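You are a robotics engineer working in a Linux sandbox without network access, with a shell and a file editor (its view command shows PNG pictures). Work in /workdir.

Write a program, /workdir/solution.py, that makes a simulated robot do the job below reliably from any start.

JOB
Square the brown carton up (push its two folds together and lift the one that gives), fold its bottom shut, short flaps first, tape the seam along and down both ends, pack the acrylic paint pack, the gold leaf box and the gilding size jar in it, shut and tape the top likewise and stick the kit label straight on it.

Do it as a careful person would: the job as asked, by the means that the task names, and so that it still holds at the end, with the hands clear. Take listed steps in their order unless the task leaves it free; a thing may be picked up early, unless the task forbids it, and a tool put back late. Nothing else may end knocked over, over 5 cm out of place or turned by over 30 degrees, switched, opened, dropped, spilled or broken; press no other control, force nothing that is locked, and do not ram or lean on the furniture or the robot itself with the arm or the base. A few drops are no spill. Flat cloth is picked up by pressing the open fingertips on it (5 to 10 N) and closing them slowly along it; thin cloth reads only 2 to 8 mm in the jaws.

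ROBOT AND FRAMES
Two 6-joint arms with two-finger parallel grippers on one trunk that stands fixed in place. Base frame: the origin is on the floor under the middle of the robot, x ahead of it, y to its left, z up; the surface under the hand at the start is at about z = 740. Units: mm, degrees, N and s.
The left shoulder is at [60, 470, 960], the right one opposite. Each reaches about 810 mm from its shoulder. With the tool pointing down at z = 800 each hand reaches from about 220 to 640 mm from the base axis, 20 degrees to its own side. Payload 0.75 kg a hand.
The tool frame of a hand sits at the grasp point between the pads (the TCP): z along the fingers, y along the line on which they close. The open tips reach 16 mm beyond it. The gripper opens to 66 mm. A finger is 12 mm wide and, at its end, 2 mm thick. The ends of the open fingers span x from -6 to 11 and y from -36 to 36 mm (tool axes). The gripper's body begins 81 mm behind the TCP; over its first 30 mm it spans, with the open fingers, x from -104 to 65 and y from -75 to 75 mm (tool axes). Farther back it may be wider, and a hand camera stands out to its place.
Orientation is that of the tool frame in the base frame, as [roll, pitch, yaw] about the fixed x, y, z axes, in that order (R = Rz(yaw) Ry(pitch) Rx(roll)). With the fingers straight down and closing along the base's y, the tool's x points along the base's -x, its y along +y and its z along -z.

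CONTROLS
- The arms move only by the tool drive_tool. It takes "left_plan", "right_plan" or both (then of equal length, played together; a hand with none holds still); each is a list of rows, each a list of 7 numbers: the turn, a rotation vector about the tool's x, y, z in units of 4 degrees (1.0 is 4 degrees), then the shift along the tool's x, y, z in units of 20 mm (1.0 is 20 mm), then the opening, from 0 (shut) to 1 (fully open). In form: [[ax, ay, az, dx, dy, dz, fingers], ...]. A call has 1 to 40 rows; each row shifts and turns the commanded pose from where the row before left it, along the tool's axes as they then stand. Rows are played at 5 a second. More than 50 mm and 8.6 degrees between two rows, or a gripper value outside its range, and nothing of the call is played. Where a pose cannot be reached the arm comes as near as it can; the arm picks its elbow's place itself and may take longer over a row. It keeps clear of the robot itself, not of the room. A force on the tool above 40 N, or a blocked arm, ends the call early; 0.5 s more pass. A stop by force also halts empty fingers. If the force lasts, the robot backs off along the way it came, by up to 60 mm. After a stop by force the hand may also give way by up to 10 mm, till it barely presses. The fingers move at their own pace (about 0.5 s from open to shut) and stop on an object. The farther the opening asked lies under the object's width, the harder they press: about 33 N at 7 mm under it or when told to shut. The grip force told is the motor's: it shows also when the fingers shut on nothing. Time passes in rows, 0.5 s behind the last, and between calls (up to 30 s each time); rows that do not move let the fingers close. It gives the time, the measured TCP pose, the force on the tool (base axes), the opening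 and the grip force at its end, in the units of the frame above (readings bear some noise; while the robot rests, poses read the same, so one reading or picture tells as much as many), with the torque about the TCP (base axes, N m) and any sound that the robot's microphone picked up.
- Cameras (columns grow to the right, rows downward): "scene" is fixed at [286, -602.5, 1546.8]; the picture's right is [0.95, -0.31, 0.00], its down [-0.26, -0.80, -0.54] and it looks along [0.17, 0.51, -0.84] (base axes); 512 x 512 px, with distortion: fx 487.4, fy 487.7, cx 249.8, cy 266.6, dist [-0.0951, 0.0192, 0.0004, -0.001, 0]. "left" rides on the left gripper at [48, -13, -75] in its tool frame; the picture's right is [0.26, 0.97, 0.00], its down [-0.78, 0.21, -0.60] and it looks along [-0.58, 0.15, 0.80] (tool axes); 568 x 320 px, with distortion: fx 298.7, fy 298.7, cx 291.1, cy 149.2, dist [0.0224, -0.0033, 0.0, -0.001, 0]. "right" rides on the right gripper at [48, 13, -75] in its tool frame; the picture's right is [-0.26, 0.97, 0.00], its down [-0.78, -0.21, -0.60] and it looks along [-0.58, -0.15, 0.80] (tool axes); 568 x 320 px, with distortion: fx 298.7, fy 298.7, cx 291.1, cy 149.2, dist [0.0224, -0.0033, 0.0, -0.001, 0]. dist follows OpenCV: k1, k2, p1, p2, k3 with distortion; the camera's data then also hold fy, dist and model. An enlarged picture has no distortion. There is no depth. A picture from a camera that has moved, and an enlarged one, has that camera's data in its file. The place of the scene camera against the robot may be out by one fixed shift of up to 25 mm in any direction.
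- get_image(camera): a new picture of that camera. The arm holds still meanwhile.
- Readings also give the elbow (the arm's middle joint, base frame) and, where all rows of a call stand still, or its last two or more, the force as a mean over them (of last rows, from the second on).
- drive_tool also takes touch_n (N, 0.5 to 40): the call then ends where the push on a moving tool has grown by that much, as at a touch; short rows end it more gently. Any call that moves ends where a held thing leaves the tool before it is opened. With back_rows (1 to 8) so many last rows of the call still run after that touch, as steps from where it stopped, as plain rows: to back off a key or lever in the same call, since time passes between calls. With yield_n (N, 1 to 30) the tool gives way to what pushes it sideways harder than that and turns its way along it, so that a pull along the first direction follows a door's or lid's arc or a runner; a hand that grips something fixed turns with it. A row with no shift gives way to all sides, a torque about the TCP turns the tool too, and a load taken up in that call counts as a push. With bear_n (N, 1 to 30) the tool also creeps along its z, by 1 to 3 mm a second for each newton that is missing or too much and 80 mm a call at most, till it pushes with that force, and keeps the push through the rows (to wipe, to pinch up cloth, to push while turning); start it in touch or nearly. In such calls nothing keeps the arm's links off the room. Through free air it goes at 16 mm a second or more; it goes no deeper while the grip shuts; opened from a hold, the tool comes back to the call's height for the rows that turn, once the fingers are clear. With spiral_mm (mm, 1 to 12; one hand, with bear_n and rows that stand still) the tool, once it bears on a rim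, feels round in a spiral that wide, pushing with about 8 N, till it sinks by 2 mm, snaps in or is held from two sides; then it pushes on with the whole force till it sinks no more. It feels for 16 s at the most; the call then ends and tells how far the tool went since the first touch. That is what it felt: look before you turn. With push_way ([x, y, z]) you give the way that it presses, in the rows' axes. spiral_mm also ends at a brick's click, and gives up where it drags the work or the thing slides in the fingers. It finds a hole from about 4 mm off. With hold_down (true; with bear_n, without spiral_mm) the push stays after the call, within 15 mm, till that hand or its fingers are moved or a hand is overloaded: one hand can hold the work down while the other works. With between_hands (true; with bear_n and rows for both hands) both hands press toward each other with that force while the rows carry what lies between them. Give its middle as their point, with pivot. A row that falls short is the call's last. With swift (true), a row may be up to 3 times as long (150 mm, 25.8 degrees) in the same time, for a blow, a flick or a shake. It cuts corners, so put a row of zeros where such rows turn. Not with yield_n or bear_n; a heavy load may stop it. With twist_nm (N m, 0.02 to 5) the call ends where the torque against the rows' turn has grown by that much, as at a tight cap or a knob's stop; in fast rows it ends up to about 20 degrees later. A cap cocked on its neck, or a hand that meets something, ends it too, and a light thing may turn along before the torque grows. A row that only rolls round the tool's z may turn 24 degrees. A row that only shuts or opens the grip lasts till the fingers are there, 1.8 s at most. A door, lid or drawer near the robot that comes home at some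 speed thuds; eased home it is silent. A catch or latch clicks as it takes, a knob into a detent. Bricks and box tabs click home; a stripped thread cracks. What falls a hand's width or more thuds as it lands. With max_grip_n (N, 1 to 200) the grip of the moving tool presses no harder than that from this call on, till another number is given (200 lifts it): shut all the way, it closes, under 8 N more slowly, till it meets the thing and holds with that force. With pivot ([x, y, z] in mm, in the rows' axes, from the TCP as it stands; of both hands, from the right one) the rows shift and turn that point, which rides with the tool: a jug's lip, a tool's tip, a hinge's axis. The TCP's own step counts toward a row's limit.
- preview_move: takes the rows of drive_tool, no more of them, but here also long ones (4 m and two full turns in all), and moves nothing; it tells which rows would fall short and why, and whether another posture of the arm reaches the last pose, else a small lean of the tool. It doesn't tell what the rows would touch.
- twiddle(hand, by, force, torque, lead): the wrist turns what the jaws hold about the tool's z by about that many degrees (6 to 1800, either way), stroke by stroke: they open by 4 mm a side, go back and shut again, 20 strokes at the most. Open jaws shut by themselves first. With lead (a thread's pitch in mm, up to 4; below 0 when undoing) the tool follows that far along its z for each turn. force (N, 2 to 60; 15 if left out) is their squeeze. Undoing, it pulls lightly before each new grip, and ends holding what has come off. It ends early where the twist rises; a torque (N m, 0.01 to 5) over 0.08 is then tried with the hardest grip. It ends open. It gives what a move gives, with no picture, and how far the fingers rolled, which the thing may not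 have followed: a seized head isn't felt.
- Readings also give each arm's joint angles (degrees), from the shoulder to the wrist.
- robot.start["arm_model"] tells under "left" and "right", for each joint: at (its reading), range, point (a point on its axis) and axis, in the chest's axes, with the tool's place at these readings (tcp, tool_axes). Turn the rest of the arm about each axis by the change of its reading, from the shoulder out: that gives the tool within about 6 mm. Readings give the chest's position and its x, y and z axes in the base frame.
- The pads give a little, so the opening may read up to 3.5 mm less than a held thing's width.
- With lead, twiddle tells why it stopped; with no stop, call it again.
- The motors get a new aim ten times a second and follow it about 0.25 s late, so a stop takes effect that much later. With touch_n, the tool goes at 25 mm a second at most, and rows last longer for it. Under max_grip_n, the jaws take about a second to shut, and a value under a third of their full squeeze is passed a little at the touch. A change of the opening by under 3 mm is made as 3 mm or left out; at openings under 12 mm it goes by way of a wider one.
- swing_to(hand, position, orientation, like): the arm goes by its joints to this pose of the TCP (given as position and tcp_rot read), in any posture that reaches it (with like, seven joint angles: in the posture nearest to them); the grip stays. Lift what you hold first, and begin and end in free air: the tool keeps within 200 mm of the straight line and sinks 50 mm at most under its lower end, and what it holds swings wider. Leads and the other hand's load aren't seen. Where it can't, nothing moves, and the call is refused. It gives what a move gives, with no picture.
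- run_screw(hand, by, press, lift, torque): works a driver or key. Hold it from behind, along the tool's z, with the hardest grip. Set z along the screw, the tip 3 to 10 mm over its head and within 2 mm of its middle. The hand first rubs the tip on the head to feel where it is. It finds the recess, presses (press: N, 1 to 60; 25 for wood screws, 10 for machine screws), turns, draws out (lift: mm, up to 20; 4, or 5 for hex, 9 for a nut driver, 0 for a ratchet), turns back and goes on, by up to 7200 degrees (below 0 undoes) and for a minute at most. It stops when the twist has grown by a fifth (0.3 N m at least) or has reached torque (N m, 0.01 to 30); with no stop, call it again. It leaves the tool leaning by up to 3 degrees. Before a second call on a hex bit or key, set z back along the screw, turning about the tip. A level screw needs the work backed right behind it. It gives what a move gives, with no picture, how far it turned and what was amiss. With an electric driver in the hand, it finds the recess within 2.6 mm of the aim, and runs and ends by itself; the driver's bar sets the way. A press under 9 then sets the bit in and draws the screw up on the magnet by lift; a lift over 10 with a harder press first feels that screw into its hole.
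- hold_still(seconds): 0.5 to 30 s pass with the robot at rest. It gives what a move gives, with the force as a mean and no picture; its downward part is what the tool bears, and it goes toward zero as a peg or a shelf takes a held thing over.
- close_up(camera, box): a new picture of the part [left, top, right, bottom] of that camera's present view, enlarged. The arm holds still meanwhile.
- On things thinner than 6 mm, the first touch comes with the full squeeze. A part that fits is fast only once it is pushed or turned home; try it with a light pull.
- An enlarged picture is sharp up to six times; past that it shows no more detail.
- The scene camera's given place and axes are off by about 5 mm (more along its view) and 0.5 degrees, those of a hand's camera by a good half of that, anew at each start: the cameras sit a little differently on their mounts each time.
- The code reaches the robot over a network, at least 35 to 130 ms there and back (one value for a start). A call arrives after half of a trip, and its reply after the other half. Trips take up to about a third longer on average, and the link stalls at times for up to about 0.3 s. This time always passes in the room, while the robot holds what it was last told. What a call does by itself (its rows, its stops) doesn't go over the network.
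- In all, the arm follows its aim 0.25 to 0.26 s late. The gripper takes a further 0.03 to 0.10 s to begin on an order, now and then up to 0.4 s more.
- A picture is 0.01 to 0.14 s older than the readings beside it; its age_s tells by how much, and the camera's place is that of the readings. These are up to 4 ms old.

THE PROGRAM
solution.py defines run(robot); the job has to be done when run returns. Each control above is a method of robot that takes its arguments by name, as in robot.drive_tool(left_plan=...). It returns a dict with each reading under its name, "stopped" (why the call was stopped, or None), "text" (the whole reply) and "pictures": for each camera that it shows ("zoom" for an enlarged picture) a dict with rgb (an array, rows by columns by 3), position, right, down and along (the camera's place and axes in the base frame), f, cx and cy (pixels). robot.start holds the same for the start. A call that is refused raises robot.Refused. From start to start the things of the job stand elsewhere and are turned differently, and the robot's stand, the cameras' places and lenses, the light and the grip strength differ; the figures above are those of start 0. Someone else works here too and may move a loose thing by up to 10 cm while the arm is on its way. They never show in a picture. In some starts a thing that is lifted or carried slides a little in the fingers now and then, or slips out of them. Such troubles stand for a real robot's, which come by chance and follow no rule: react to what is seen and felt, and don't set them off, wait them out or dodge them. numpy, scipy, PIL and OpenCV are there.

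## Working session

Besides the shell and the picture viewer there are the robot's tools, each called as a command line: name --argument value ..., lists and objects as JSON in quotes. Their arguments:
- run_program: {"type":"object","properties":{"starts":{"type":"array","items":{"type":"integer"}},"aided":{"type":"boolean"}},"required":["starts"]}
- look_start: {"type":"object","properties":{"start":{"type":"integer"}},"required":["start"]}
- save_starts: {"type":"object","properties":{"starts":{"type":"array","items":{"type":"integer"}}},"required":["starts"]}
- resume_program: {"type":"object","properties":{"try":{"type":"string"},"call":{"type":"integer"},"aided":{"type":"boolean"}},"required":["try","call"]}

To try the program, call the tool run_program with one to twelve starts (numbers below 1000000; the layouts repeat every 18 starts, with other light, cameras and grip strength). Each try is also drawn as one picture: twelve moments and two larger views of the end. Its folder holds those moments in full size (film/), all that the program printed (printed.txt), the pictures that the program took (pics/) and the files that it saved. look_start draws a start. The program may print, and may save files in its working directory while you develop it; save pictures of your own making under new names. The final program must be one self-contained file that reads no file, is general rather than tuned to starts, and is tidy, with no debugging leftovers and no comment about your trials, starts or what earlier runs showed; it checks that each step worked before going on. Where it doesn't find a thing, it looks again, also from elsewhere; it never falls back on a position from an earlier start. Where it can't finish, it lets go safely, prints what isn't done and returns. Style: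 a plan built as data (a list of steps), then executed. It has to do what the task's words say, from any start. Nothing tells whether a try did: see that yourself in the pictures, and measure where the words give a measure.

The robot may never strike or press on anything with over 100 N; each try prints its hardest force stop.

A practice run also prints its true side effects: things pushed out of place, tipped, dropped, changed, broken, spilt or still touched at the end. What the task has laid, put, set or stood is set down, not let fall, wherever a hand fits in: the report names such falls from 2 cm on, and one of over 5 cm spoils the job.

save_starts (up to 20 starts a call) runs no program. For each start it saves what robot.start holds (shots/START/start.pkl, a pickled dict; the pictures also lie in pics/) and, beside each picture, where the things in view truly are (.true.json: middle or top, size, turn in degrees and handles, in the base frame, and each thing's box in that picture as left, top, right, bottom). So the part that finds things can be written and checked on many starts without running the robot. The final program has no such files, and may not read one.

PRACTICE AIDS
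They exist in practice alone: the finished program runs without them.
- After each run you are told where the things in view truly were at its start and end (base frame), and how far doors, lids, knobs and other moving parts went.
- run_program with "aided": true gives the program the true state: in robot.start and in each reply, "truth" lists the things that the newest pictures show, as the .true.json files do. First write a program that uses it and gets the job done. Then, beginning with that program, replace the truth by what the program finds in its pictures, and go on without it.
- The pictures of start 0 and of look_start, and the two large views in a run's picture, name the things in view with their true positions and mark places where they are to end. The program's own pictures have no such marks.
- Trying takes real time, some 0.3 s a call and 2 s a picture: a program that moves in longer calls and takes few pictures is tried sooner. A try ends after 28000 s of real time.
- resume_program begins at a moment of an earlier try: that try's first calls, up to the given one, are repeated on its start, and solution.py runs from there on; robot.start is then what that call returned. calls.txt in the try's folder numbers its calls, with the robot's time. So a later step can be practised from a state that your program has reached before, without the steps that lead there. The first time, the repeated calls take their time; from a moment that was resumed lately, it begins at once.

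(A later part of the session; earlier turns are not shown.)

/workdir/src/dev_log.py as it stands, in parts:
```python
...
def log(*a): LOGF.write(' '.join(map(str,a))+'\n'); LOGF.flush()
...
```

run_program --starts '[72,73,74,76,77,78]' --aided true

```text
start 72: the program ran to its end; ended at 843 s after 456 calls; force stops 0; side effects: none; picture: runs/093_start72/film.png
truly, at the start (base frame, mm): brown carton middle [408.0, -153.0, 742.0], turned -72.0 degrees; acrylic paint pack middle [326.0, 235.0, 754.0], turned -7.0 degrees; brown carton inside top [366.0, -167.0, 818.0], turned -72.0 degrees; gold leaf box middle [314.0, 109.0, 756.0], turned 82.0 degrees; gilding size jar middle [406.0, 82.0, 760.0], turned -163.0 degrees; kit label middle [539.0, 113.0, 815.0], turned -102.0 degrees; brown carton left bottom flap middle [318.0, -151.0, 748.0], turned to 0.0 degrees (shut 90.0, open 0.0); label feeder middle [564.0, 108.0, 777.0], turned -102.0 degrees; brown carton front bottom flap middle [324.0, -181.0, 742.0], turned to 0.0 degrees (shut 90.0, open 0.0); brown carton left wall middle [399.0, -125.0, 748.0], turned to 2.0 degrees (shut 90.0, open 0.0); brown carton back bottom flap middle [370.0, -323.0, 751.0], turned to 0.0 degrees (shut 90.0, open 0.0); brown carton left top flap middle [480.0, -98.0, 748.0], turned to 0.0 degrees (shut 90.0, open 0.0); brown carton back wall middle [455.0, -296.0, 751.0], turned to 178.0 degrees (shut 90.0, open 0.0); brown carton right bottom flap middle [383.0, -351.0, 744.0], turned to -0.0 degrees (shut 90.0, open 0.0); brown carton front top flap middle [493.0, -126.0, 742.0], turned to 0.0 degrees (shut 90.0, open 0.0); brown carton right wall middle [464.0, -325.0, 744.0], turned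 to 2.0 degrees (shut 90.0, open 0.0)
truly, at the end (base frame, mm): brown carton middle [306.0, -171.0, 866.0], turned -56.0 degrees; acrylic paint pack middle [326.0, 235.0, 754.0], turned -7.0 degrees; brown carton inside top [370.0, -129.0, 911.0], turned -56.0 degrees; gold leaf box middle [292.0, 406.0, 756.0], turned 179.0 degrees; gilding size jar middle [423.0, 406.0, 761.0], turned -163.0 degrees; kit label middle [539.0, 113.0, 815.0], turned -102.0 degrees; brown carton right wall middle [430.0, -218.0, 866.0], turned to 89.6 degrees (shut 90.0, open 0.0); brown carton left wall middle [311.0, -40.0, 866.0], turned to 89.6 degrees (shut 90.0, open 0.0); brown carton left bottom flap middle [332.0, -72.0, 913.0], turned to 90.0 degrees (shut 90.0, open 0.0); brown carton right bottom flap middle [409.0, -186.0, 913.0], turned to 90.0 degrees (shut 90.0, open 0.0); brown carton back bottom flap middle [403.0, -108.0, 917.0], turned to 90.3 degrees (shut 90.0, open 0.0); brown carton front bottom flap middle [338.0, -150.0, 917.0], turned to 90.2 degrees (shut 90.0, open 0.0); brown carton right top flap middle [430.0, -218.0, 782.0], turned to -0.0 degrees (shut 90.0, open 0.0); brown carton left top flap middle [311.0, -40.0, 782.0], turned to 0.0 degrees (shut 90.0, open 0.0); brown carton back wall middle [435.0, -87.0, 866.0], turned to 90.4 degrees (shut 90.0, open 0.0); brown carton front top flap middle [306.0, -171.0, 778.0], turned to -0.3 degrees (shut 90.0, open 0.0)
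truly, parts that move: brown carton left bottom flap turns from 90 (shut) to 0 (open) degrees: 0 at the start, 0 to 117.2 on the way, 90 at the end; brown carton front bottom flap turns from 90 (shut) to 0 (open) degrees: 0 at the start, -2.4 to 90.3 on the way, 90.2 at the end; brown carton left wall turns from 90 (shut) to 0 (open) degrees: 2 at the start, 2 to 133.5 on the way, 89.6 at the end; brown carton back bottom flap turns from 90 (shut) to 0 (open) degrees: 0 at the start, -0.2 to 90.3 on the way, 90.3 at the end; brown carton left top flap turns from 90 (shut) to 0 (open) degrees: 0 at the start, 0 to 0 on the way, 0 at the end; brown carton back wall turns from 90 (shut) to 0 (open) degrees: 178 at the start, 46.5 to 178 on the way, 90.4 at the end; brown carton right bottom flap turns from 90 (shut) to 0 (open) degrees: -0 at the start, -0 to 128.8 on the way, 90 at the end; brown carton front top flap turns from 90 (shut) to 0 (open) degrees: 0 at the start, -3 to 1 on the way, -0.3 at the end
Setback at 'push its folds together and lift the one that gives': it has not worked
Setback at 'push its folds together and lift the one that gives': a finger has slipped off its fold

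start 73: the program ran to its end; ended at 830 s after 415 calls; force stops 0; side effects: none; picture: runs/093_start73/film.png
truly, at the start (base frame, mm): acrylic paint pack middle [425.0, 234.0, 754.0], turned 60.0 degrees; brown carton inside top [492.0, -138.0, 818.0], turned -95.0 degrees; gold leaf box middle [480.0, 83.0, 756.0], turned 150.0 degrees; gilding size jar middle [600.0, 207.0, 760.0], turned 169.0 degrees; kit label middle [646.0, 70.0, 815.0], turned -104.0 degrees; brown carton back bottom flap middle [434.0, -283.0, 751.0], turned to 0.0 degrees (shut 90.0, open 0.0); brown carton front bottom flap middle [448.0, -134.0, 742.0], turned to 0.0 degrees (shut 90.0, open 0.0); brown carton left bottom flap middle [455.0, -104.0, 748.0], turned to 0.0 degrees (shut 90.0, open 0.0); brown carton back wall middle [522.0, -292.0, 751.0], turned to 178.0 degrees (shut 90.0, open 0.0); brown carton left wall middle [540.0, -112.0, 748.0], turned to 2.0 degrees (shut 90.0, open 0.0); brown carton right wall middle [520.0, -322.0, 744.0], turned to 2.0 degrees (shut 90.0, open 0.0); label feeder middle [671.0, 64.0, 777.0], turned -104.0 degrees
truly, at the end (base frame, mm): brown carton middle [320.0, -178.0, 866.0], turned -63.0 degrees; acrylic paint pack middle [543.0, 413.0, 754.0], turned 0.0 degrees; brown carton inside top [389.0, -143.0, 911.0], turned -63.0 degrees; gold leaf box middle [393.0, 416.0, 756.0], turned 180.0 degrees; gilding size jar middle [600.0, 207.0, 760.0], turned 169.0 degrees; kit label middle [646.0, 70.0, 815.0], turned -104.0 degrees; brown carton left wall middle [340.0, -46.0, 866.0], turned to 91.3 degrees (shut 90.0, open 0.0); brown carton left bottom flap middle [358.0, -80.0, 913.0], turned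 to 89.9 degrees (shut 90.0, open 0.0); brown carton right bottom flap middle [418.0, -203.0, 913.0], turned to 89.9 degrees (shut 90.0, open 0.0); brown carton right wall middle [437.0, -237.0, 866.0], turned to 91.3 degrees (shut 90.0, open 0.0); brown carton back bottom flap middle [422.0, -122.0, 917.0], turned to 90.2 degrees (shut 90.0, open 0.0); brown carton front bottom flap middle [355.0, -160.0, 918.0], turned to 88.5 degrees (shut 90.0, open 0.0); brown carton left top flap middle [340.0, -46.0, 782.0], turned to 0.1 degrees (shut 90.0, open 0.0); brown carton back wall middle [456.0, -105.0, 866.0], turned to 88.7 degrees (shut 90.0, open 0.0); brown carton right top flap middle [436.0, -236.0, 782.0], turned to 0.4 degrees (shut 90.0, open 0.0); red tape gun middle [549.0, -505.0, 769.0], turned 35.0 degrees
truly, parts that move: brown carton back bottom flap turns from 90 (shut) to 0 (open) degrees: 0 at the start, 0 to 90.3 on the way, 90.2 at the end; brown carton front bottom flap turns from 90 (shut) to 0 (open) degrees: 0 at the start, -0.1 to 88.5 on the way, 88.5 at the end; brown carton left bottom flap turns from 90 (shut) to 0 (open) degrees: 0 at the start, 0 to 120.3 on the way, 89.9 at the end; brown carton back wall turns from 90 (shut) to 0 (open) degrees: 178 at the start, 49.3 to 178 on the way, 88.7 at the end; brown carton left wall turns from 90 (shut) to 0 (open) degrees: 2 at the start, 2 to 130.7 on the way, 91.3 at the end; brown carton right wall turns from 90 (shut) to 0 (open) degrees: 2 at the start, 2 to 130.7 on the way, 91.3 at the end; brown carton left top flap turns from 90 (shut) to 0 (open) degrees: 0 at the start, 0 to 0.2 on the way, 0.1 at the end; brown carton front top flap turns from 90 (shut) to 0 (open) degrees: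 0 at the start, -2.5 to 3 on the way, 1.8 at the end
Setback at 'square the carton up': a move was stopped: stopped in row 6 (left hand): the held thing left the tool; the commanded pose is now the measured one
Setback at 'square the carton up': it has not worked

start 74: the program ran to its end; ended at 965 s after 481 calls; force stops 0; side effects: none; picture: runs/093_start74/film.png
truly, at the start (base frame, mm): acrylic paint pack middle [340.0, 203.0, 754.0], turned -18.0 degrees; brown carton inside top [320.0, -102.0, 818.0], turned -73.0 degrees; gold leaf box middle [315.0, 95.0, 756.0], turned 180.0 degrees; gilding size jar middle [337.0, 315.0, 760.0], turned -67.0 degrees; kit label middle [470.0, 132.0, 815.0], turned -104.0 degrees; label feeder middle [495.0, 126.0, 777.0], turned -104.0 degrees; brown carton left wall middle [355.0, -61.0, 748.0], turned to 2.0 degrees (shut 90.0, open 0.0); brown carton left bottom flap middle [273.0, -85.0, 748.0], turned to 0.0 degrees (shut 90.0, open 0.0); brown carton front bottom flap middle [278.0, -115.0, 742.0], turned to 0.0 degrees (shut 90.0, open 0.0); brown carton left top flap middle [436.0, -37.0, 748.0], turned to 0.0 degrees (shut 90.0, open 0.0); brown carton back wall middle [406.0, -233.0, 751.0], turned to 178.0 degrees (shut 90.0, open 0.0); brown carton front top flap middle [448.0, -64.0, 742.0], turned to 0.0 degrees (shut 90.0, open 0.0); brown carton back bottom flap middle [321.0, -259.0, 751.0], turned to 0.0 degrees (shut 90.0, open 0.0); brown carton right wall middle [415.0, -262.0, 744.0], turned to 2.0 degrees (shut 90.0, open 0.0); brown carton back top flap middle [491.0, -208.0, 751.0], turned to 0.0 degrees (shut 90.0, open 0.0); brown carton right bottom flap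 middle [333.0, -286.0, 744.0], turned to -0.0 degrees (shut 90.0, open 0.0)
truly, at the end (base frame, mm): brown carton middle [303.0, -177.0, 866.0], turned -53.0 degrees; acrylic paint pack middle [340.0, 203.0, 754.0], turned -18.0 degrees; brown carton inside top [364.0, -131.0, 911.0], turned -53.0 degrees; gold leaf box middle [280.0, 472.0, 756.0], turned -180.0 degrees; gilding size jar middle [337.0, 315.0, 760.0], turned -67.0 degrees; kit label middle [470.0, 132.0, 815.0], turned -104.0 degrees; brown carton right wall middle [430.0, -218.0, 866.0], turned to 87.6 degrees (shut 90.0, open 0.0); brown carton right bottom flap middle [408.0, -187.0, 913.0], turned to 90.0 degrees (shut 90.0, open 0.0); brown carton left wall middle [301.0, -48.0, 866.0], turned to 87.6 degrees (shut 90.0, open 0.0); brown carton left bottom flap middle [323.0, -79.0, 913.0], turned to 90.0 degrees (shut 90.0, open 0.0); brown carton back bottom flap middle [398.0, -112.0, 917.0], turned to 90.3 degrees (shut 90.0, open 0.0); brown carton front bottom flap middle [333.0, -154.0, 917.0], turned to 90.2 degrees (shut 90.0, open 0.0); brown carton right top flap middle [430.0, -218.0, 782.0], turned to 1.2 degrees (shut 90.0, open 0.0); brown carton left top flap middle [301.0, -48.0, 782.0], turned to 0.0 degrees (shut 90.0, open 0.0); red tape gun middle [473.0, -431.0, 769.0], turned 28.0 degrees; brown carton back wall middle [429.0, -89.0, 866.0], turned to 92.4 degrees (shut 90.0, open 0.0)
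truly, parts that move: brown carton left wall turns from 90 (shut) to 0 (open) degrees: 2 at the start, 2 to 132.3 on the way, 87.6 at the end; brown carton left bottom flap turns from 90 (shut) to 0 (open) degrees: 0 at the start, 0 to 122.8 on the way, 90 at the end; brown carton front bottom flap turns from 90 (shut) to 0 (open) degrees: 0 at the start, -0.5 to 90.3 on the way, 90.2 at the end; brown carton left top flap turns from 90 (shut) to 0 (open) degrees: 0 at the start, 0 to 0 on the way, 0 at the end; brown carton back wall turns from 90 (shut) to 0 (open) degrees: 178 at the start, 47.7 to 178 on the way, 92.4 at the end; brown carton front top flap turns from 90 (shut) to 0 (open) degrees: 0 at the start, -2.4 to 0.9 on the way, -0.2 at the end; brown carton back bottom flap turns from 90 (shut) to 0 (open) degrees: 0 at the start, 0 to 90.3 on the way, 90.3 at the end; brown carton right wall turns from 90 (shut) to 0 (open) degrees: 2 at the start, 2 to 132.3 on the way, 87.6 at the end
Setback at 'tape the bottom': swing_to was refused: it found no way there; nothing moved

start 76: the program ran to its end; ended at 416 s after 235 calls; force stops 0; side effects: none; picture: runs/093_start76/film.png
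truly, at the start (base frame, mm): brown carton middle [474.0, -163.0, 742.0], turned -94.0 degrees; acrylic paint pack middle [449.0, 241.0, 754.0], turned -100.0 degrees; brown carton inside top [429.0, -160.0, 818.0], turned -94.0 degrees; gold leaf box middle [330.0, 33.0, 756.0], turned 97.0 degrees; gilding size jar middle [418.0, 95.0, 760.0], turned 103.0 degrees; kit label middle [555.0, 90.0, 815.0], turned -90.0 degrees; brown carton left bottom flap middle [391.0, -127.0, 748.0], turned to 0.0 degrees (shut 90.0, open 0.0); brown carton front bottom flap middle [385.0, -157.0, 742.0], turned to 0.0 degrees (shut 90.0, open 0.0); brown carton back bottom flap middle [375.0, -306.0, 751.0], turned to 0.0 degrees (shut 90.0, open 0.0); brown carton left wall middle [476.0, -133.0, 748.0], turned to 2.0 degrees (shut 90.0, open 0.0); label feeder middle [581.0, 90.0, 777.0], turned -90.0 degrees; brown carton right bottom flap middle [377.0, -337.0, 744.0], turned to -0.0 degrees (shut 90.0, open 0.0); brown carton back wall middle [464.0, -312.0, 751.0], turned to 178.0 degrees (shut 90.0, open 0.0); brown carton right wall middle [462.0, -343.0, 744.0], turned to 2.0 degrees (shut 90.0, open 0.0); brown carton left top flap middle [561.0, -138.0, 748.0], turned to 0.0 degrees (shut 90.0, open 0.0); brown carton front top flap middle [563.0, -169.0, 742.0], turned to 0.0 degrees (shut 90.0, open 0.0)
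truly, at the end (base frame, mm): brown carton middle [344.0, -216.0, 742.0], turned -76.0 degrees; acrylic paint pack middle [449.0, 241.0, 754.0], turned -100.0 degrees; brown carton inside top [301.0, -227.0, 818.0], turned -76.0 degrees; gold leaf box middle [341.0, 411.0, 756.0], turned 179.0 degrees; gilding size jar middle [441.0, 407.0, 761.0], turned 101.0 degrees; kit label middle [555.0, 90.0, 815.0], turned -90.0 degrees; brown carton back wall middle [379.0, -353.0, 795.0], turned to 160.8 degrees (shut 90.0, open 0.0); brown carton back bottom flap middle [293.0, -375.0, 795.0], turned to 0.1 degrees (shut 90.0, open 0.0); brown carton right bottom flap middle [306.0, -408.0, 766.0], turned to -0.1 degrees (shut 90.0, open 0.0); red tape gun middle [474.0, -516.0, 769.0], turned 10.0 degrees; brown carton back top flap middle [466.0, -331.0, 795.0], turned to 0.0 degrees (shut 90.0, open 0.0); brown carton left top flap middle [418.0, -161.0, 770.0], turned to -0.0 degrees (shut 90.0, open 0.0); brown carton left wall middle [336.0, -182.0, 770.0], turned to 19.2 degrees (shut 90.0, open 0.0); brown carton left bottom flap middle [254.0, -203.0, 770.0], turned to 0.3 degrees (shut 90.0, open 0.0); brown carton front top flap middle [431.0, -194.0, 743.0], turned to 1.1 degrees (shut 90.0, open 0.0); label feeder middle [581.0, 90.0, 777.0], turned -90.0 degrees
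truly, parts that move: brown carton left bottom flap turns from 90 (shut) to 0 (open) degrees: 0 at the start, 0 to 0.4 on the way, 0.3 at the end; brown carton front bottom flap turns from 90 (shut) to 0 (open) degrees: 0 at the start, 0 to 0 on the way, 0 at the end; brown carton back bottom flap turns from 90 (shut) to 0 (open) degrees: 0 at the start, 0 to 0.1 on the way, 0.1 at the end; brown carton left wall turns from 90 (shut) to 0 (open) degrees: 2 at the start, 2 to 65.5 on the way, 19.2 at the end; brown carton right bottom flap turns from 90 (shut) to 0 (open) degrees: -0 at the start, -0.1 to -0 on the way, -0.1 at the end; brown carton back wall turns from 90 (shut) to 0 (open) degrees: 178 at the start, 114.5 to 178 on the way, 160.8 at the end; brown carton right wall turns from 90 (shut) to 0 (open) degrees: 2 at the start, 2 to 65.5 on the way, 19.2 at the end; brown carton left top flap turns from 90 (shut) to 0 (open) degrees: 0 at the start, 0 to 0 on the way, -0 at the end
Setback at 'push its folds together and lift the one that gives': a finger has slipped off its fold
Setback at 'square the carton up': no room or reach to square the carton
Setback at 'square the carton up': no room or reach to square the carton
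Setback at 'square the carton up': no room or reach to square the carton
Setback at 'square the carton up': no room or reach to square the carton

start 77: the program ran to its end; ended at 769 s after 372 calls; force stops 0; side effects: none; picture: runs/093_start77/film.png
truly, at the start (base frame, mm): brown carton middle [427.0, -45.0, 742.0], turned -103.0 degrees; acrylic paint pack middle [480.0, 208.0, 754.0], turned 167.0 degrees; brown carton inside top [384.0, -35.0, 818.0], turned -103.0 degrees; gold leaf box middle [347.0, 184.0, 756.0], turned 24.0 degrees; gilding size jar middle [326.0, 301.0, 760.0], turned 150.0 degrees; kit label middle [601.0, 156.0, 815.0], turned -96.0 degrees; brown carton left bottom flap middle [352.0, 4.0, 748.0], turned to 0.0 degrees (shut 90.0, open 0.0); brown carton back bottom flap middle [306.0, -171.0, 751.0], turned to 0.0 degrees (shut 90.0, open 0.0); brown carton left wall middle [434.0, -16.0, 748.0], turned to 2.0 degrees (shut 90.0, open 0.0); brown carton front bottom flap middle [341.0, -25.0, 742.0], turned to 0.0 degrees (shut 90.0, open 0.0); label feeder middle [627.0, 153.0, 777.0], turned -96.0 degrees; brown carton right bottom flap middle [303.0, -201.0, 744.0], turned to -0.0 degrees (shut 90.0, open 0.0); brown carton back wall middle [393.0, -191.0, 751.0], turned to 178.0 degrees (shut 90.0, open 0.0); brown carton right wall middle [386.0, -220.0, 744.0], turned to 2.0 degrees (shut 90.0, open 0.0); brown carton left top flap middle [517.0, -35.0, 748.0], turned to 0.0 degrees (shut 90.0, open 0.0); brown carton front top flap middle [514.0, -65.0, 742.0], turned to 0.0 degrees (shut 90.0, open 0.0)
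truly, at the end (base frame, mm): brown carton middle [302.0, -195.0, 866.0], turned -51.0 degrees; acrylic paint pack middle [480.0, 208.0, 754.0], turned 167.0 degrees; brown carton inside top [362.0, -147.0, 911.0], turned -51.0 degrees; gold leaf box middle [347.0, 184.0, 756.0], turned 24.0 degrees; gilding size jar middle [326.0, 301.0, 760.0], turned 150.0 degrees; kit label middle [601.0, 156.0, 815.0], turned -96.0 degrees; brown carton right bottom flap middle [408.0, -202.0, 913.0], turned to 89.9 degrees (shut 90.0, open 0.0); brown carton right wall middle [431.0, -233.0, 866.0], turned to 87.5 degrees (shut 90.0, open 0.0); brown carton left wall middle [297.0, -66.0, 866.0], turned to 87.5 degrees (shut 90.0, open 0.0); brown carton left bottom flap middle [320.0, -97.0, 913.0], turned to 89.9 degrees (shut 90.0, open 0.0); brown carton back bottom flap middle [396.0, -128.0, 917.0], turned to 90.0 degrees (shut 90.0, open 0.0); brown carton front bottom flap middle [332.0, -171.0, 917.0], turned to 90.2 degrees (shut 90.0, open 0.0); brown carton right top flap middle [430.0, -232.0, 782.0], turned to 1.2 degrees (shut 90.0, open 0.0); brown carton left top flap middle [297.0, -66.0, 782.0], turned to 0.0 degrees (shut 90.0, open 0.0); red tape gun middle [531.0, -395.0, 769.0], turned 21.0 degrees; brown carton back wall middle [426.0, -104.0, 866.0], turned to 92.5 degrees (shut 90.0, open 0.0)
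truly, parts that move: brown carton left bottom flap turns from 90 (shut) to 0 (open) degrees: 0 at the start, -0.2 to 120.4 on the way, 89.9 at the end; brown carton back bottom flap turns from 90 (shut) to 0 (open) degrees: 0 at the start, -1.5 to 90 on the way, 90 at the end; brown carton left wall turns from 90 (shut) to 0 (open) degrees: 2 at the start, 2 to 132.5 on the way, 87.5 at the end; brown carton front bottom flap turns from 90 (shut) to 0 (open) degrees: 0 at the start, 0 to 90.3 on the way, 90.2 at the end; brown carton right bottom flap turns from 90 (shut) to 0 (open) degrees: -0 at the start, -0 to 125.4 on the way, 89.9 at the end; brown carton back wall turns from 90 (shut) to 0 (open) degrees: 178 at the start, 47.5 to 178 on the way, 92.5 at the end; brown carton right wall turns from 90 (shut) to 0 (open) degrees: 2 at the start, 2 to 132.5 on the way, 87.5 at the end; brown carton left top flap turns from 90 (shut) to 0 (open) degrees: 0 at the start, 0 to 0 on the way, 0 at the end
Setback at 'push its folds together and lift the one that gives': a finger has slipped off its fold

start 78: the program ran to its end; ended at 1014 s after 474 calls; force stops 0; side effects: kit carton right is still touched; kit carton front bottom is still touched; kit carton left bottom is still touched; picture: runs/093_start78/film.png
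truly, at the start (base frame, mm): brown carton middle [460.0, -75.0, 742.0], turned -90.0 degrees; acrylic paint pack middle [429.0, 318.0, 754.0], turned 0.0 degrees; brown carton inside top [415.0, -75.0, 818.0], turned -90.0 degrees; gold leaf box middle [557.0, 266.0, 756.0], turned -24.0 degrees; gilding size jar middle [459.0, 165.0, 760.0], turned -56.0 degrees; kit label middle [555.0, 140.0, 815.0], turned -90.0 degrees; brown carton left bottom flap middle [375.0, -45.0, 748.0], turned to 0.0 degrees (shut 90.0, open 0.0); brown carton front bottom flap middle [371.0, -75.0, 742.0], turned to 0.0 degrees (shut 90.0, open 0.0); brown carton left wall middle [460.0, -45.0, 748.0], turned to 2.0 degrees (shut 90.0, open 0.0); brown carton back bottom flap middle [371.0, -225.0, 751.0], turned to 0.0 degrees (shut 90.0, open 0.0); brown carton back wall middle [460.0, -225.0, 751.0], turned to 178.0 degrees (shut 90.0, open 0.0); brown carton right bottom flap middle [375.0, -255.0, 744.0], turned to -0.0 degrees (shut 90.0, open 0.0); brown carton left top flap middle [545.0, -45.0, 748.0], turned to 0.0 degrees (shut 90.0, open 0.0); brown carton front top flap middle [549.0, -75.0, 742.0], turned to 0.0 degrees (shut 90.0, open 0.0); brown carton right wall middle [460.0, -255.0, 744.0], turned to 2.0 degrees (shut 90.0, open 0.0); brown carton back top flap middle [549.0, -225.0, 751.0], turned to 0.0 degrees (shut 90.0, open 0.0)
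truly, at the end (base frame, mm): brown carton middle [311.0, -194.0, 874.0], turned -49.0 degrees; acrylic paint pack middle [429.0, 318.0, 754.0], turned 0.0 degrees; brown carton inside top [365.0, -143.0, 922.0], turned -49.0 degrees; gold leaf box middle [557.0, 266.0, 756.0], turned -24.0 degrees; gilding size jar middle [459.0, 165.0, 760.0], turned -56.0 degrees; kit label middle [555.0, 140.0, 815.0], turned -90.0 degrees; brown carton left bottom flap middle [320.0, -87.0, 920.0], turned to 88.6 degrees (shut 90.0, open 0.0); brown carton right wall middle [436.0, -222.0, 884.0], turned to 92.4 degrees (shut 90.0, open 0.0); brown carton right bottom flap middle [406.0, -194.0, 928.0], turned to 89.4 degrees (shut 90.0, open 0.0); brown carton left wall middle [297.0, -61.0, 870.0], turned to 92.4 degrees (shut 90.0, open 0.0); brown carton front bottom flap middle [335.0, -168.0, 934.0], turned to 78.4 degrees (shut 90.0, open 0.0); brown carton back bottom flap middle [396.0, -105.0, 956.0], turned to 46.3 degrees (shut 90.0, open 0.0); brown carton right top flap middle [442.0, -224.0, 799.0], turned to 0.1 degrees (shut 90.0, open 0.0); brown carton back wall middle [423.0, -89.0, 880.0], turned to 87.6 degrees (shut 90.0, open 0.0); brown carton left top flap middle [303.0, -62.0, 785.0], turned to 0.0 degrees (shut 90.0, open 0.0); brown carton front top flap middle [317.0, -196.0, 785.0], turned to 0.3 degrees (shut 90.0, open 0.0)
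truly, parts that move: brown carton left bottom flap turns from 90 (shut) to 0 (open) degrees: 0 at the start, 0 to 117.9 on the way, 88.6 at the end; brown carton front bottom flap turns from 90 (shut) to 0 (open) degrees: 0 at the start, 0 to 90.7 on the way, 78.4 at the end; brown carton left wall turns from 90 (shut) to 0 (open) degrees: 2 at the start, 2 to 132.4 on the way, 92.4 at the end; brown carton back bottom flap turns from 90 (shut) to 0 (open) degrees: 0 at the start, 0 to 80.7 on the way, 46.3 at the end; brown carton back wall turns from 90 (shut) to 0 (open) degrees: 178 at the start, 47.6 to 178 on the way, 87.6 at the end; brown carton right bottom flap turns from 90 (shut) to 0 (open) degrees: -0 at the start, -0.1 to 124.6 on the way, 89.4 at the end; brown carton left top flap turns from 90 (shut) to 0 (open) degrees: 0 at the start, 0 to 0 on the way, 0 at the end; brown carton front top flap turns from 90 (shut) to 0 (open) degrees: 0 at the start, -6 to 3.2 on the way, 0.3 at the end
Setback at 'square the carton up': it has not worked
Setback at 'fold the long bottom flaps': it has not worked
Setback at 'fold the long bottom flaps': the jaws have missed a flap
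Setback at 'tape the bottom': no room or reach to tape the seam
Setback at 'fold the long bottom flaps': the jaws have missed a flap
```

```bash
cd /workdir/runs; cat > /tmp/st.sh <<'E'
#!/bin/bash
# st.sh RUN step-regex : compact log of the steps whose header matches
awk -v p="^== ($2) " '/^==/{on=($0 ~ p)} on' /workdir/runs/$1/log.txt | grep -v "heard: rip$\|confirm True\|${X:-zzzz}" | awk '/^             true/{ if (last ~ /find|confirm|update/ && T) print; last=""; next } {last=$0; print}' T=$T | sed 's/  */ /g; s/\. / /g; s/\.\]/]/g; s/\[ /[/g; s/ \]/]/g; s/, real [0-9]*//' | cut -c1-${W:-150}
E
chmod +x /tmp/st.sh; for s in 72 76 77; do X="confirm\|  down \|  up " /tmp/st.sh 093_start$s 2; done
```

```text
== 2 push its folds together and lift the one that gives (call 135, t 312)
 153 down l [389 -12 743] e[2.2 3.1 1.1] r0.4 F[-5 8 8] w0.0 | r [377 -395 742] e[-0.6 -0 2.1] r0.6 F[-10 -4 17] w0.0
 154 up r [376 -389 748] e[-1.3 0.7 -1.2] r0.6 F[-3 -1 4] w0.0
 159 touch l [390 -15 743] e[3.6 6 1.2] r0.3 F[-8 15 11] w0.0 | r [382 -384 749] e[4.5 -3.2 0.2] r0.8 F[3 -2 -1] w0.0
 160 squeeze l [382 -16 743] e[-4 -1.4 1.3] r0.6 F[5 10 0] w0.0 | r [377 -380 751] e[-0.4 6 2.2] r1.6 F[-2 -14 1] w0.0
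 161 lift l [360 -30 744] e[-26.7 -15.1 2.1] r3.3 F[-3 2 -2] w0.0 | r [371 -350 821] e[-7.2 16 2.2] r3.2 F[-2 -1 -5] w0.0
 162 open l [380 -19 744] e[-6.8 -4.8 2.4] r0.9 F[4 -5 -3] w0.0 | r [381 -295 883] e[1.4 2.2 1.5] r0.8 F[0 -2 -6] w0.0
 164 ease l [384 -14 743] e[-2.7 0.3 2] r0.5 F[-3 5 2] w0.0 | r [381 -375 800] e[3.3 -0.1 -0.7] r0.4 F[2 0 4] w0.0
 165 find None [185/198 d0.6 n15 p3] ly [375.9 -219.7 746.1] x [17.4 -98.5 -0] z [-98.5 -17.4 0] sh 2 fl [0 0]
!! Setback at 'push its folds together and lift the one that gives': it has not worked
 true ly [376.5 -218.9 746.2] x [17 -98.5 -0.1] z [-98.5 -17 -0] sh 2 fl [0 0]
 171 find None [163/178 d0.6 n1 p3] ly [375.5 -219.4 746.1] x [17.1 -98.5 -0] z [-98.5 -17.1 0] sh 2 fl [0 0]
 174 find None [161/175 d0.6 n1 p3] ly [375.4 -219.4 746.1] x [17.1 -98.5 -0] z [-98.5 -17.1 0] sh 2 fl [0 0]
== 2 push its folds together and lift the one that gives (call 177, t 375)
 188 down l [342 -36 742] e[-1.1 -1.1 0.3] r0.3 F[-5 7 7] w0.0 | r [408 -410 742] e[-0.7 -0.6 1.9] r0.5 F[-3 -4 16] w0.0
 189 up r [407 -405 749] e[-0.8 -0.7 -0.7] r0.1 F[2 -1 4] w0.0
 194 touch l [344 -39 742] e[-0.9 2.3 0.4] r0.6 F[-7 15 12] w0.0 | r [408 -398 752] e[1.6 -2.2 1.5] r0.8 F[6 -2 -5] w0.0
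 195 squeeze l [319 -60 748] e[-25.3 -21.3 6.4] r3.2 F[3 -3 -4] w0.0 | r [392 -361 756] e[-15.1 38.8 5.4] r6.1 F[0 0 0] w0.0
!! Setback at 'push its folds together and lift the one that gives': a finger has slipped off its fold
 true ly [375.6 -231.3 747] x [28.6 -95.8 -2] z [-95.8 -28.6 -0] sh 2 fl [0 0]
 198 find None [192/216 d0.6 n1 p3] ly [375.6 -234.1 746.1] x [28.8 -95.8 -0] z [-95.8 -28.8 0] sh 2 fl [0 0]
== 2 push its folds together and lift the one that gives (call 231, t 442)
 249 down l [377 -17 742] e[0.8 2.4 0.2] r0.7 F[-6 9 9] w0.0 | r [375 -400 742] e[0.7 -1.6 2.3] r0.4 F[-7 -2 13] w0.0
 250 up r [372 -396 748] e[-2.8 -2 -0.2] r0.7 F[-4 -1 5] w0.0
 255 touch l [378 -19 742] e[2 6 0.7] r0.6 F[-9 13 11] w0.0 | r [376 -385 751] e[1.6 -0.6 2.5] r0.5 F[6 -2 -5] w0.0
 256 squeeze l [372 -18 742] e[-3.5 0.5 0.3] r0.9 F[7 12 2] w0.0 | r [370 -381 752] e[-4.5 6.7 4.4] r1.7 F[1 -20 0] w0.0
 257 lift l [369 -19 743] e[-6.5 -0.4 1.2] r0.9 F[3 8 0] w0.0 | r [372 -361 824] e[-2.1 6.6 4.2] r1.3 F[-1 -11 -2] w0.0
 258 open l [369 -20 742] e[-6.4 -0.7 0.9] r0.6 F[4 -4 -3] w0.0 | r [374 -297 885] e[-0.9 1.9 3.7] r0.5 F[0 -4 -5] w0.0
 260 ease l [374 -18 744] e[-2 0.5 2.7] r0.2 F[-5 7 2] w0.0 | r [374 -376 800] e[-0.5 1.1 0.2] r0.5 F[3 0 3] w0.0
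 261 find None [168/183 d0.9 n1 p3] ly [375.2 -234.7 768.3] x [3.9 -99.9 -0] z [-99.9 -3.9 0] sh 19 fl [2 2]
== 2 push its folds together and lift the one that gives (call 133, t 301)
 151 down l [377 -19 742] e[-0.8 -0.1 0.1] r0.2 F[-6 7 5] w0.0 | r [376 -402 741] e[-1.4 -3.3 1.4] r0.4 F[-12 -3 18] w0.0
 152 up r [374 -395 746] e[-4.2 -1.5 -2.6] r0.9 F[-4 0 4] w0.0
 157 touch l [378 -21 742] e[0.2 3.7 0.3] r0.1 F[-8 10 7] w0.0 | r [381 -386 750] e[2.9 -1.8 1.8] r0.7 F[4 -3 -4] w0.0
 158 squeeze l [340 -44 744] e[-37.7 -22.8 2.3] r4.1 F[0 0 -3] w0.0 | r [369 -358 756] e[-9.2 30 7.6] r5.4 F[2 -2 -1] w0.0
!! Setback at 'push its folds together and lift the one that gives': a finger has slipped off its fold
 true ly [365.6 -224.7 746.5] x [11.7 -99.3 -0.3] z [-99.3 -11.7 -0.1] sh 2 fl [0 0]
 161 find None [173/179 d0.6 n1 p3] ly [374.3 -232.5 746.1] x [12.7 -99.2 -0] z [-99.2 -12.7 0] sh 2 fl [0 0]
 164 find None [164/180 d0.6 n1 p3] ly [374.5 -232.5 746.1] x [12.8 -99.2 -0] z [-99.2 -12.8 0] sh 2 fl [0 0]
== 2 push its folds together and lift the one that gives (call 167, t 341)
 183 down l [351 -48 742] e[0.4 -1.2 0.5] r0.4 F[-3 6 8] w0.0 | r [397 -424 741] e[-1.7 -0.5 1.2] r0.3 F[-3 -3 13] w0.0
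 184 up r [398 -418 748] e[-0.5 0.7 -1.4] r0.3 F[1 0 3] w0.0
 189 touch l [352 -50 742] e[0.5 2.7 0.5] r0.5 F[-7 14 12] w0.0 | r [397 -413 747] e[-0.4 -3.2 -2.4] r0.9 F[5 -3 -3] w0.0
 190 squeeze l [348 -52 742] e[-3.3 -1.3 0.9] r0.6 F[4 12 -2] w0.0 | r [395 -413 748] e[-3.4 2.2 -1.2] r1.7 F[-1 -20 1] w0.0
 191 lift l [347 -51 742] e[-3.8 -1 0.9] r0.6 F[0 9 4] w0.0 | r [395 -390 822] e[-0.7 5.3 3.4] r1.6 F[6 -12 4] w0.0
 192 open l [346 -53 743] e[-4.7 -2.9 1] r0.4 F[2 -2 -2] w0.0 | r [387 -327 881] e[0.3 -0.2 0.9] r0.4 F[4 -4 -3] w0.0
 194 ease l [348 -53 742] e[-2.8 -2.1 0.6] r0.4 F[-6 9 8] w0.0 | r [397 -404 800] e[0.3 0.4 -0] r0.5 F[-4 1 2] w0.0
 195 find None [133/146 d1.1 n5 p3] ly [370.7 -283.5 768.3] x [24.8 -96.9 -0] z [-96.9 -24.8 0] sh 19 fl [0 2]
== 2 push its folds together and lift the one that gives (call 89, t 255)
 102 down l [368 -16 740] e[0.6 1.1 -1.5] r0.7 F[-2 4 4] w0.0 | r [361 -396 741] e[0.5 0.7 0.5] r0.4 F[-6 -3 12] w0.0
 103 up r [359 -390 745] e[-1.5 1.5 -2.6] r0.4 F[-3 0 4] w0.0
 108 touch l [369 -19 740] e[1.9 3.7 -1.5] r0.6 F[-6 9 7] w0.0 | r [362 -385 750] e[1.1 -2.5 2.5] r0.8 F[5 -2 -5] w0.0
 109 squeeze l [331 -40 741] e[-36 -20.5 -0.8] r3.9 F[0 0 -5] w0.0 | r [351 -362 755] e[-9.7 25.8 7.2] r4.6 F[0 -1 -1] w0.0
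!! Setback at 'push its folds together and lift the one that gives': a finger has slipped off its fold
 true ly [362.6 -222.2 746.2] x [5.3 -99.9 -0.1] z [-99.9 -5.3 0] sh 2 fl [0 0]
 112 find None [142/151 d0.7 n5 p3] ly [359.7 -244.6 746.1] x [12.1 -99.3 0] z [-99.3 -12.1 0] sh 2 fl [0 0]
== 2 push its folds together and lift the one that gives (call 140, t 324)
 156 down l [372 -17 740] e[1.5 2 -1.6] r0.5 F[-3 6 6] w0.0 | r [361 -401 741] e[2 -3 0.6] r0.8 F[-7 -2 9] w0.0
 157 up r [359 -395 750] e[-0.2 -1.6 0.6] r0.8 F[-3 0 4] w0.0
 162 touch l [374 -20 740] e[3.5 4.5 -1.5] r0.6 F[-6 11 8] w0.0 | r [358 -386 747] e[-1.2 -1.1 -1.7] r0.2 F[2 -3 -1] w0.0
 163 squeeze l [371 -19 740] e[-0.3 1 -1.4] r0.8 F[8 13 0] w0.0 | r [352 -382 749] e[-6.9 5.6 -0.3] r2.3 F[-6 -18 1] w0.0
 164 lift l [369 -19 740] e[-1.9 1.1 -1.5] r0.9 F[4 7 0] w0.0 | r [357 -362 819] e[-3.2 5.9 1.8] r1.6 F[-2 -10 -3] w0.0
 165 open l [368 -21 740] e[-2.7 -0.5 -1.4] r0.8 F[5 -5 -5] w0.0 | r [363 -299 879] e[1.1 0.1 -0.5] r0.8 F[0 -2 -3] w0.0
 167 ease l [371 -19 741] e[-0.1 1.5 -0] r0.4 F[-4 4 1] w0.0 | r [358 -376 797] e[-1.4 0.7 -2.2] r0.5 F[0 0 3] w0.0
 168 find None [114/122 d0.8 n1 p3] ly [368.4 -193.6 774] x [-4.1 -99.9 0] z [-99.9 4.1 0] sh 24 fl [1 1]
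```

```bash
cd /workdir; cp -r src dev/src_v4; wc src/*.py; cat src/build.sh; cat /tmp/st.sh
```

```text
    66    288   4638 src/dev_common.py
   162    620   9194 src/dev_log.py
    65    284   3913 src/dry.py
    54    205   2883 src/off.py
   192    699   5619 src/s1_geom.py
   473   2539  21109 src/s2_arm.py
   253   1393  10862 src/s3_world.py
   300   1771  15144 src/s4_1pic.py
   287   1526  14429 src/s4_2eyes.py
  1054   5630  46979 src/s5_steps.py
   122    389   4016 src/s6_main.py
  3028  15344 138786 total
#!/bin/bash
# build.sh 'json cfg' extra files...
cd /workdir/src; echo "$1" > cfg.json; shift
cat s1_geom.py s2_arm.py s3_world.py s4_*.py s5_*.py s6_main.py dev_common.py dev_log.py "$@" > ../solution.py
python -m py_compile ../solution.py
python - <<'P'
import json,pickle
c=json.load(open('cfg.json'))
if c.get('from'): print('resume',c['from'],pickle.load(open(f"/workdir/runs/{c['from']}/ck{c['first']:02d}.pkl",'rb'))['n'])
P
#!/bin/bash
# st.sh RUN step-regex : compact log of the steps whose header matches
awk -v p="^== ($2) " '/^==/{on=($0 ~ p)} on' /workdir/runs/$1/log.txt | grep -v "heard: rip$\|confirm True\|${X:-zzzz}" | awk '/^             true/{ if (last ~ /find|confirm|update/ && T) print; last=""; next } {last=$0; print}' T=$T | sed 's/  */ /g; s/\. / /g; s/\.\]/]/g; s/\[ /[/g; s/ \]/]/g; s/, real [0-9]*//' | cut -c1-${W:-150}
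```

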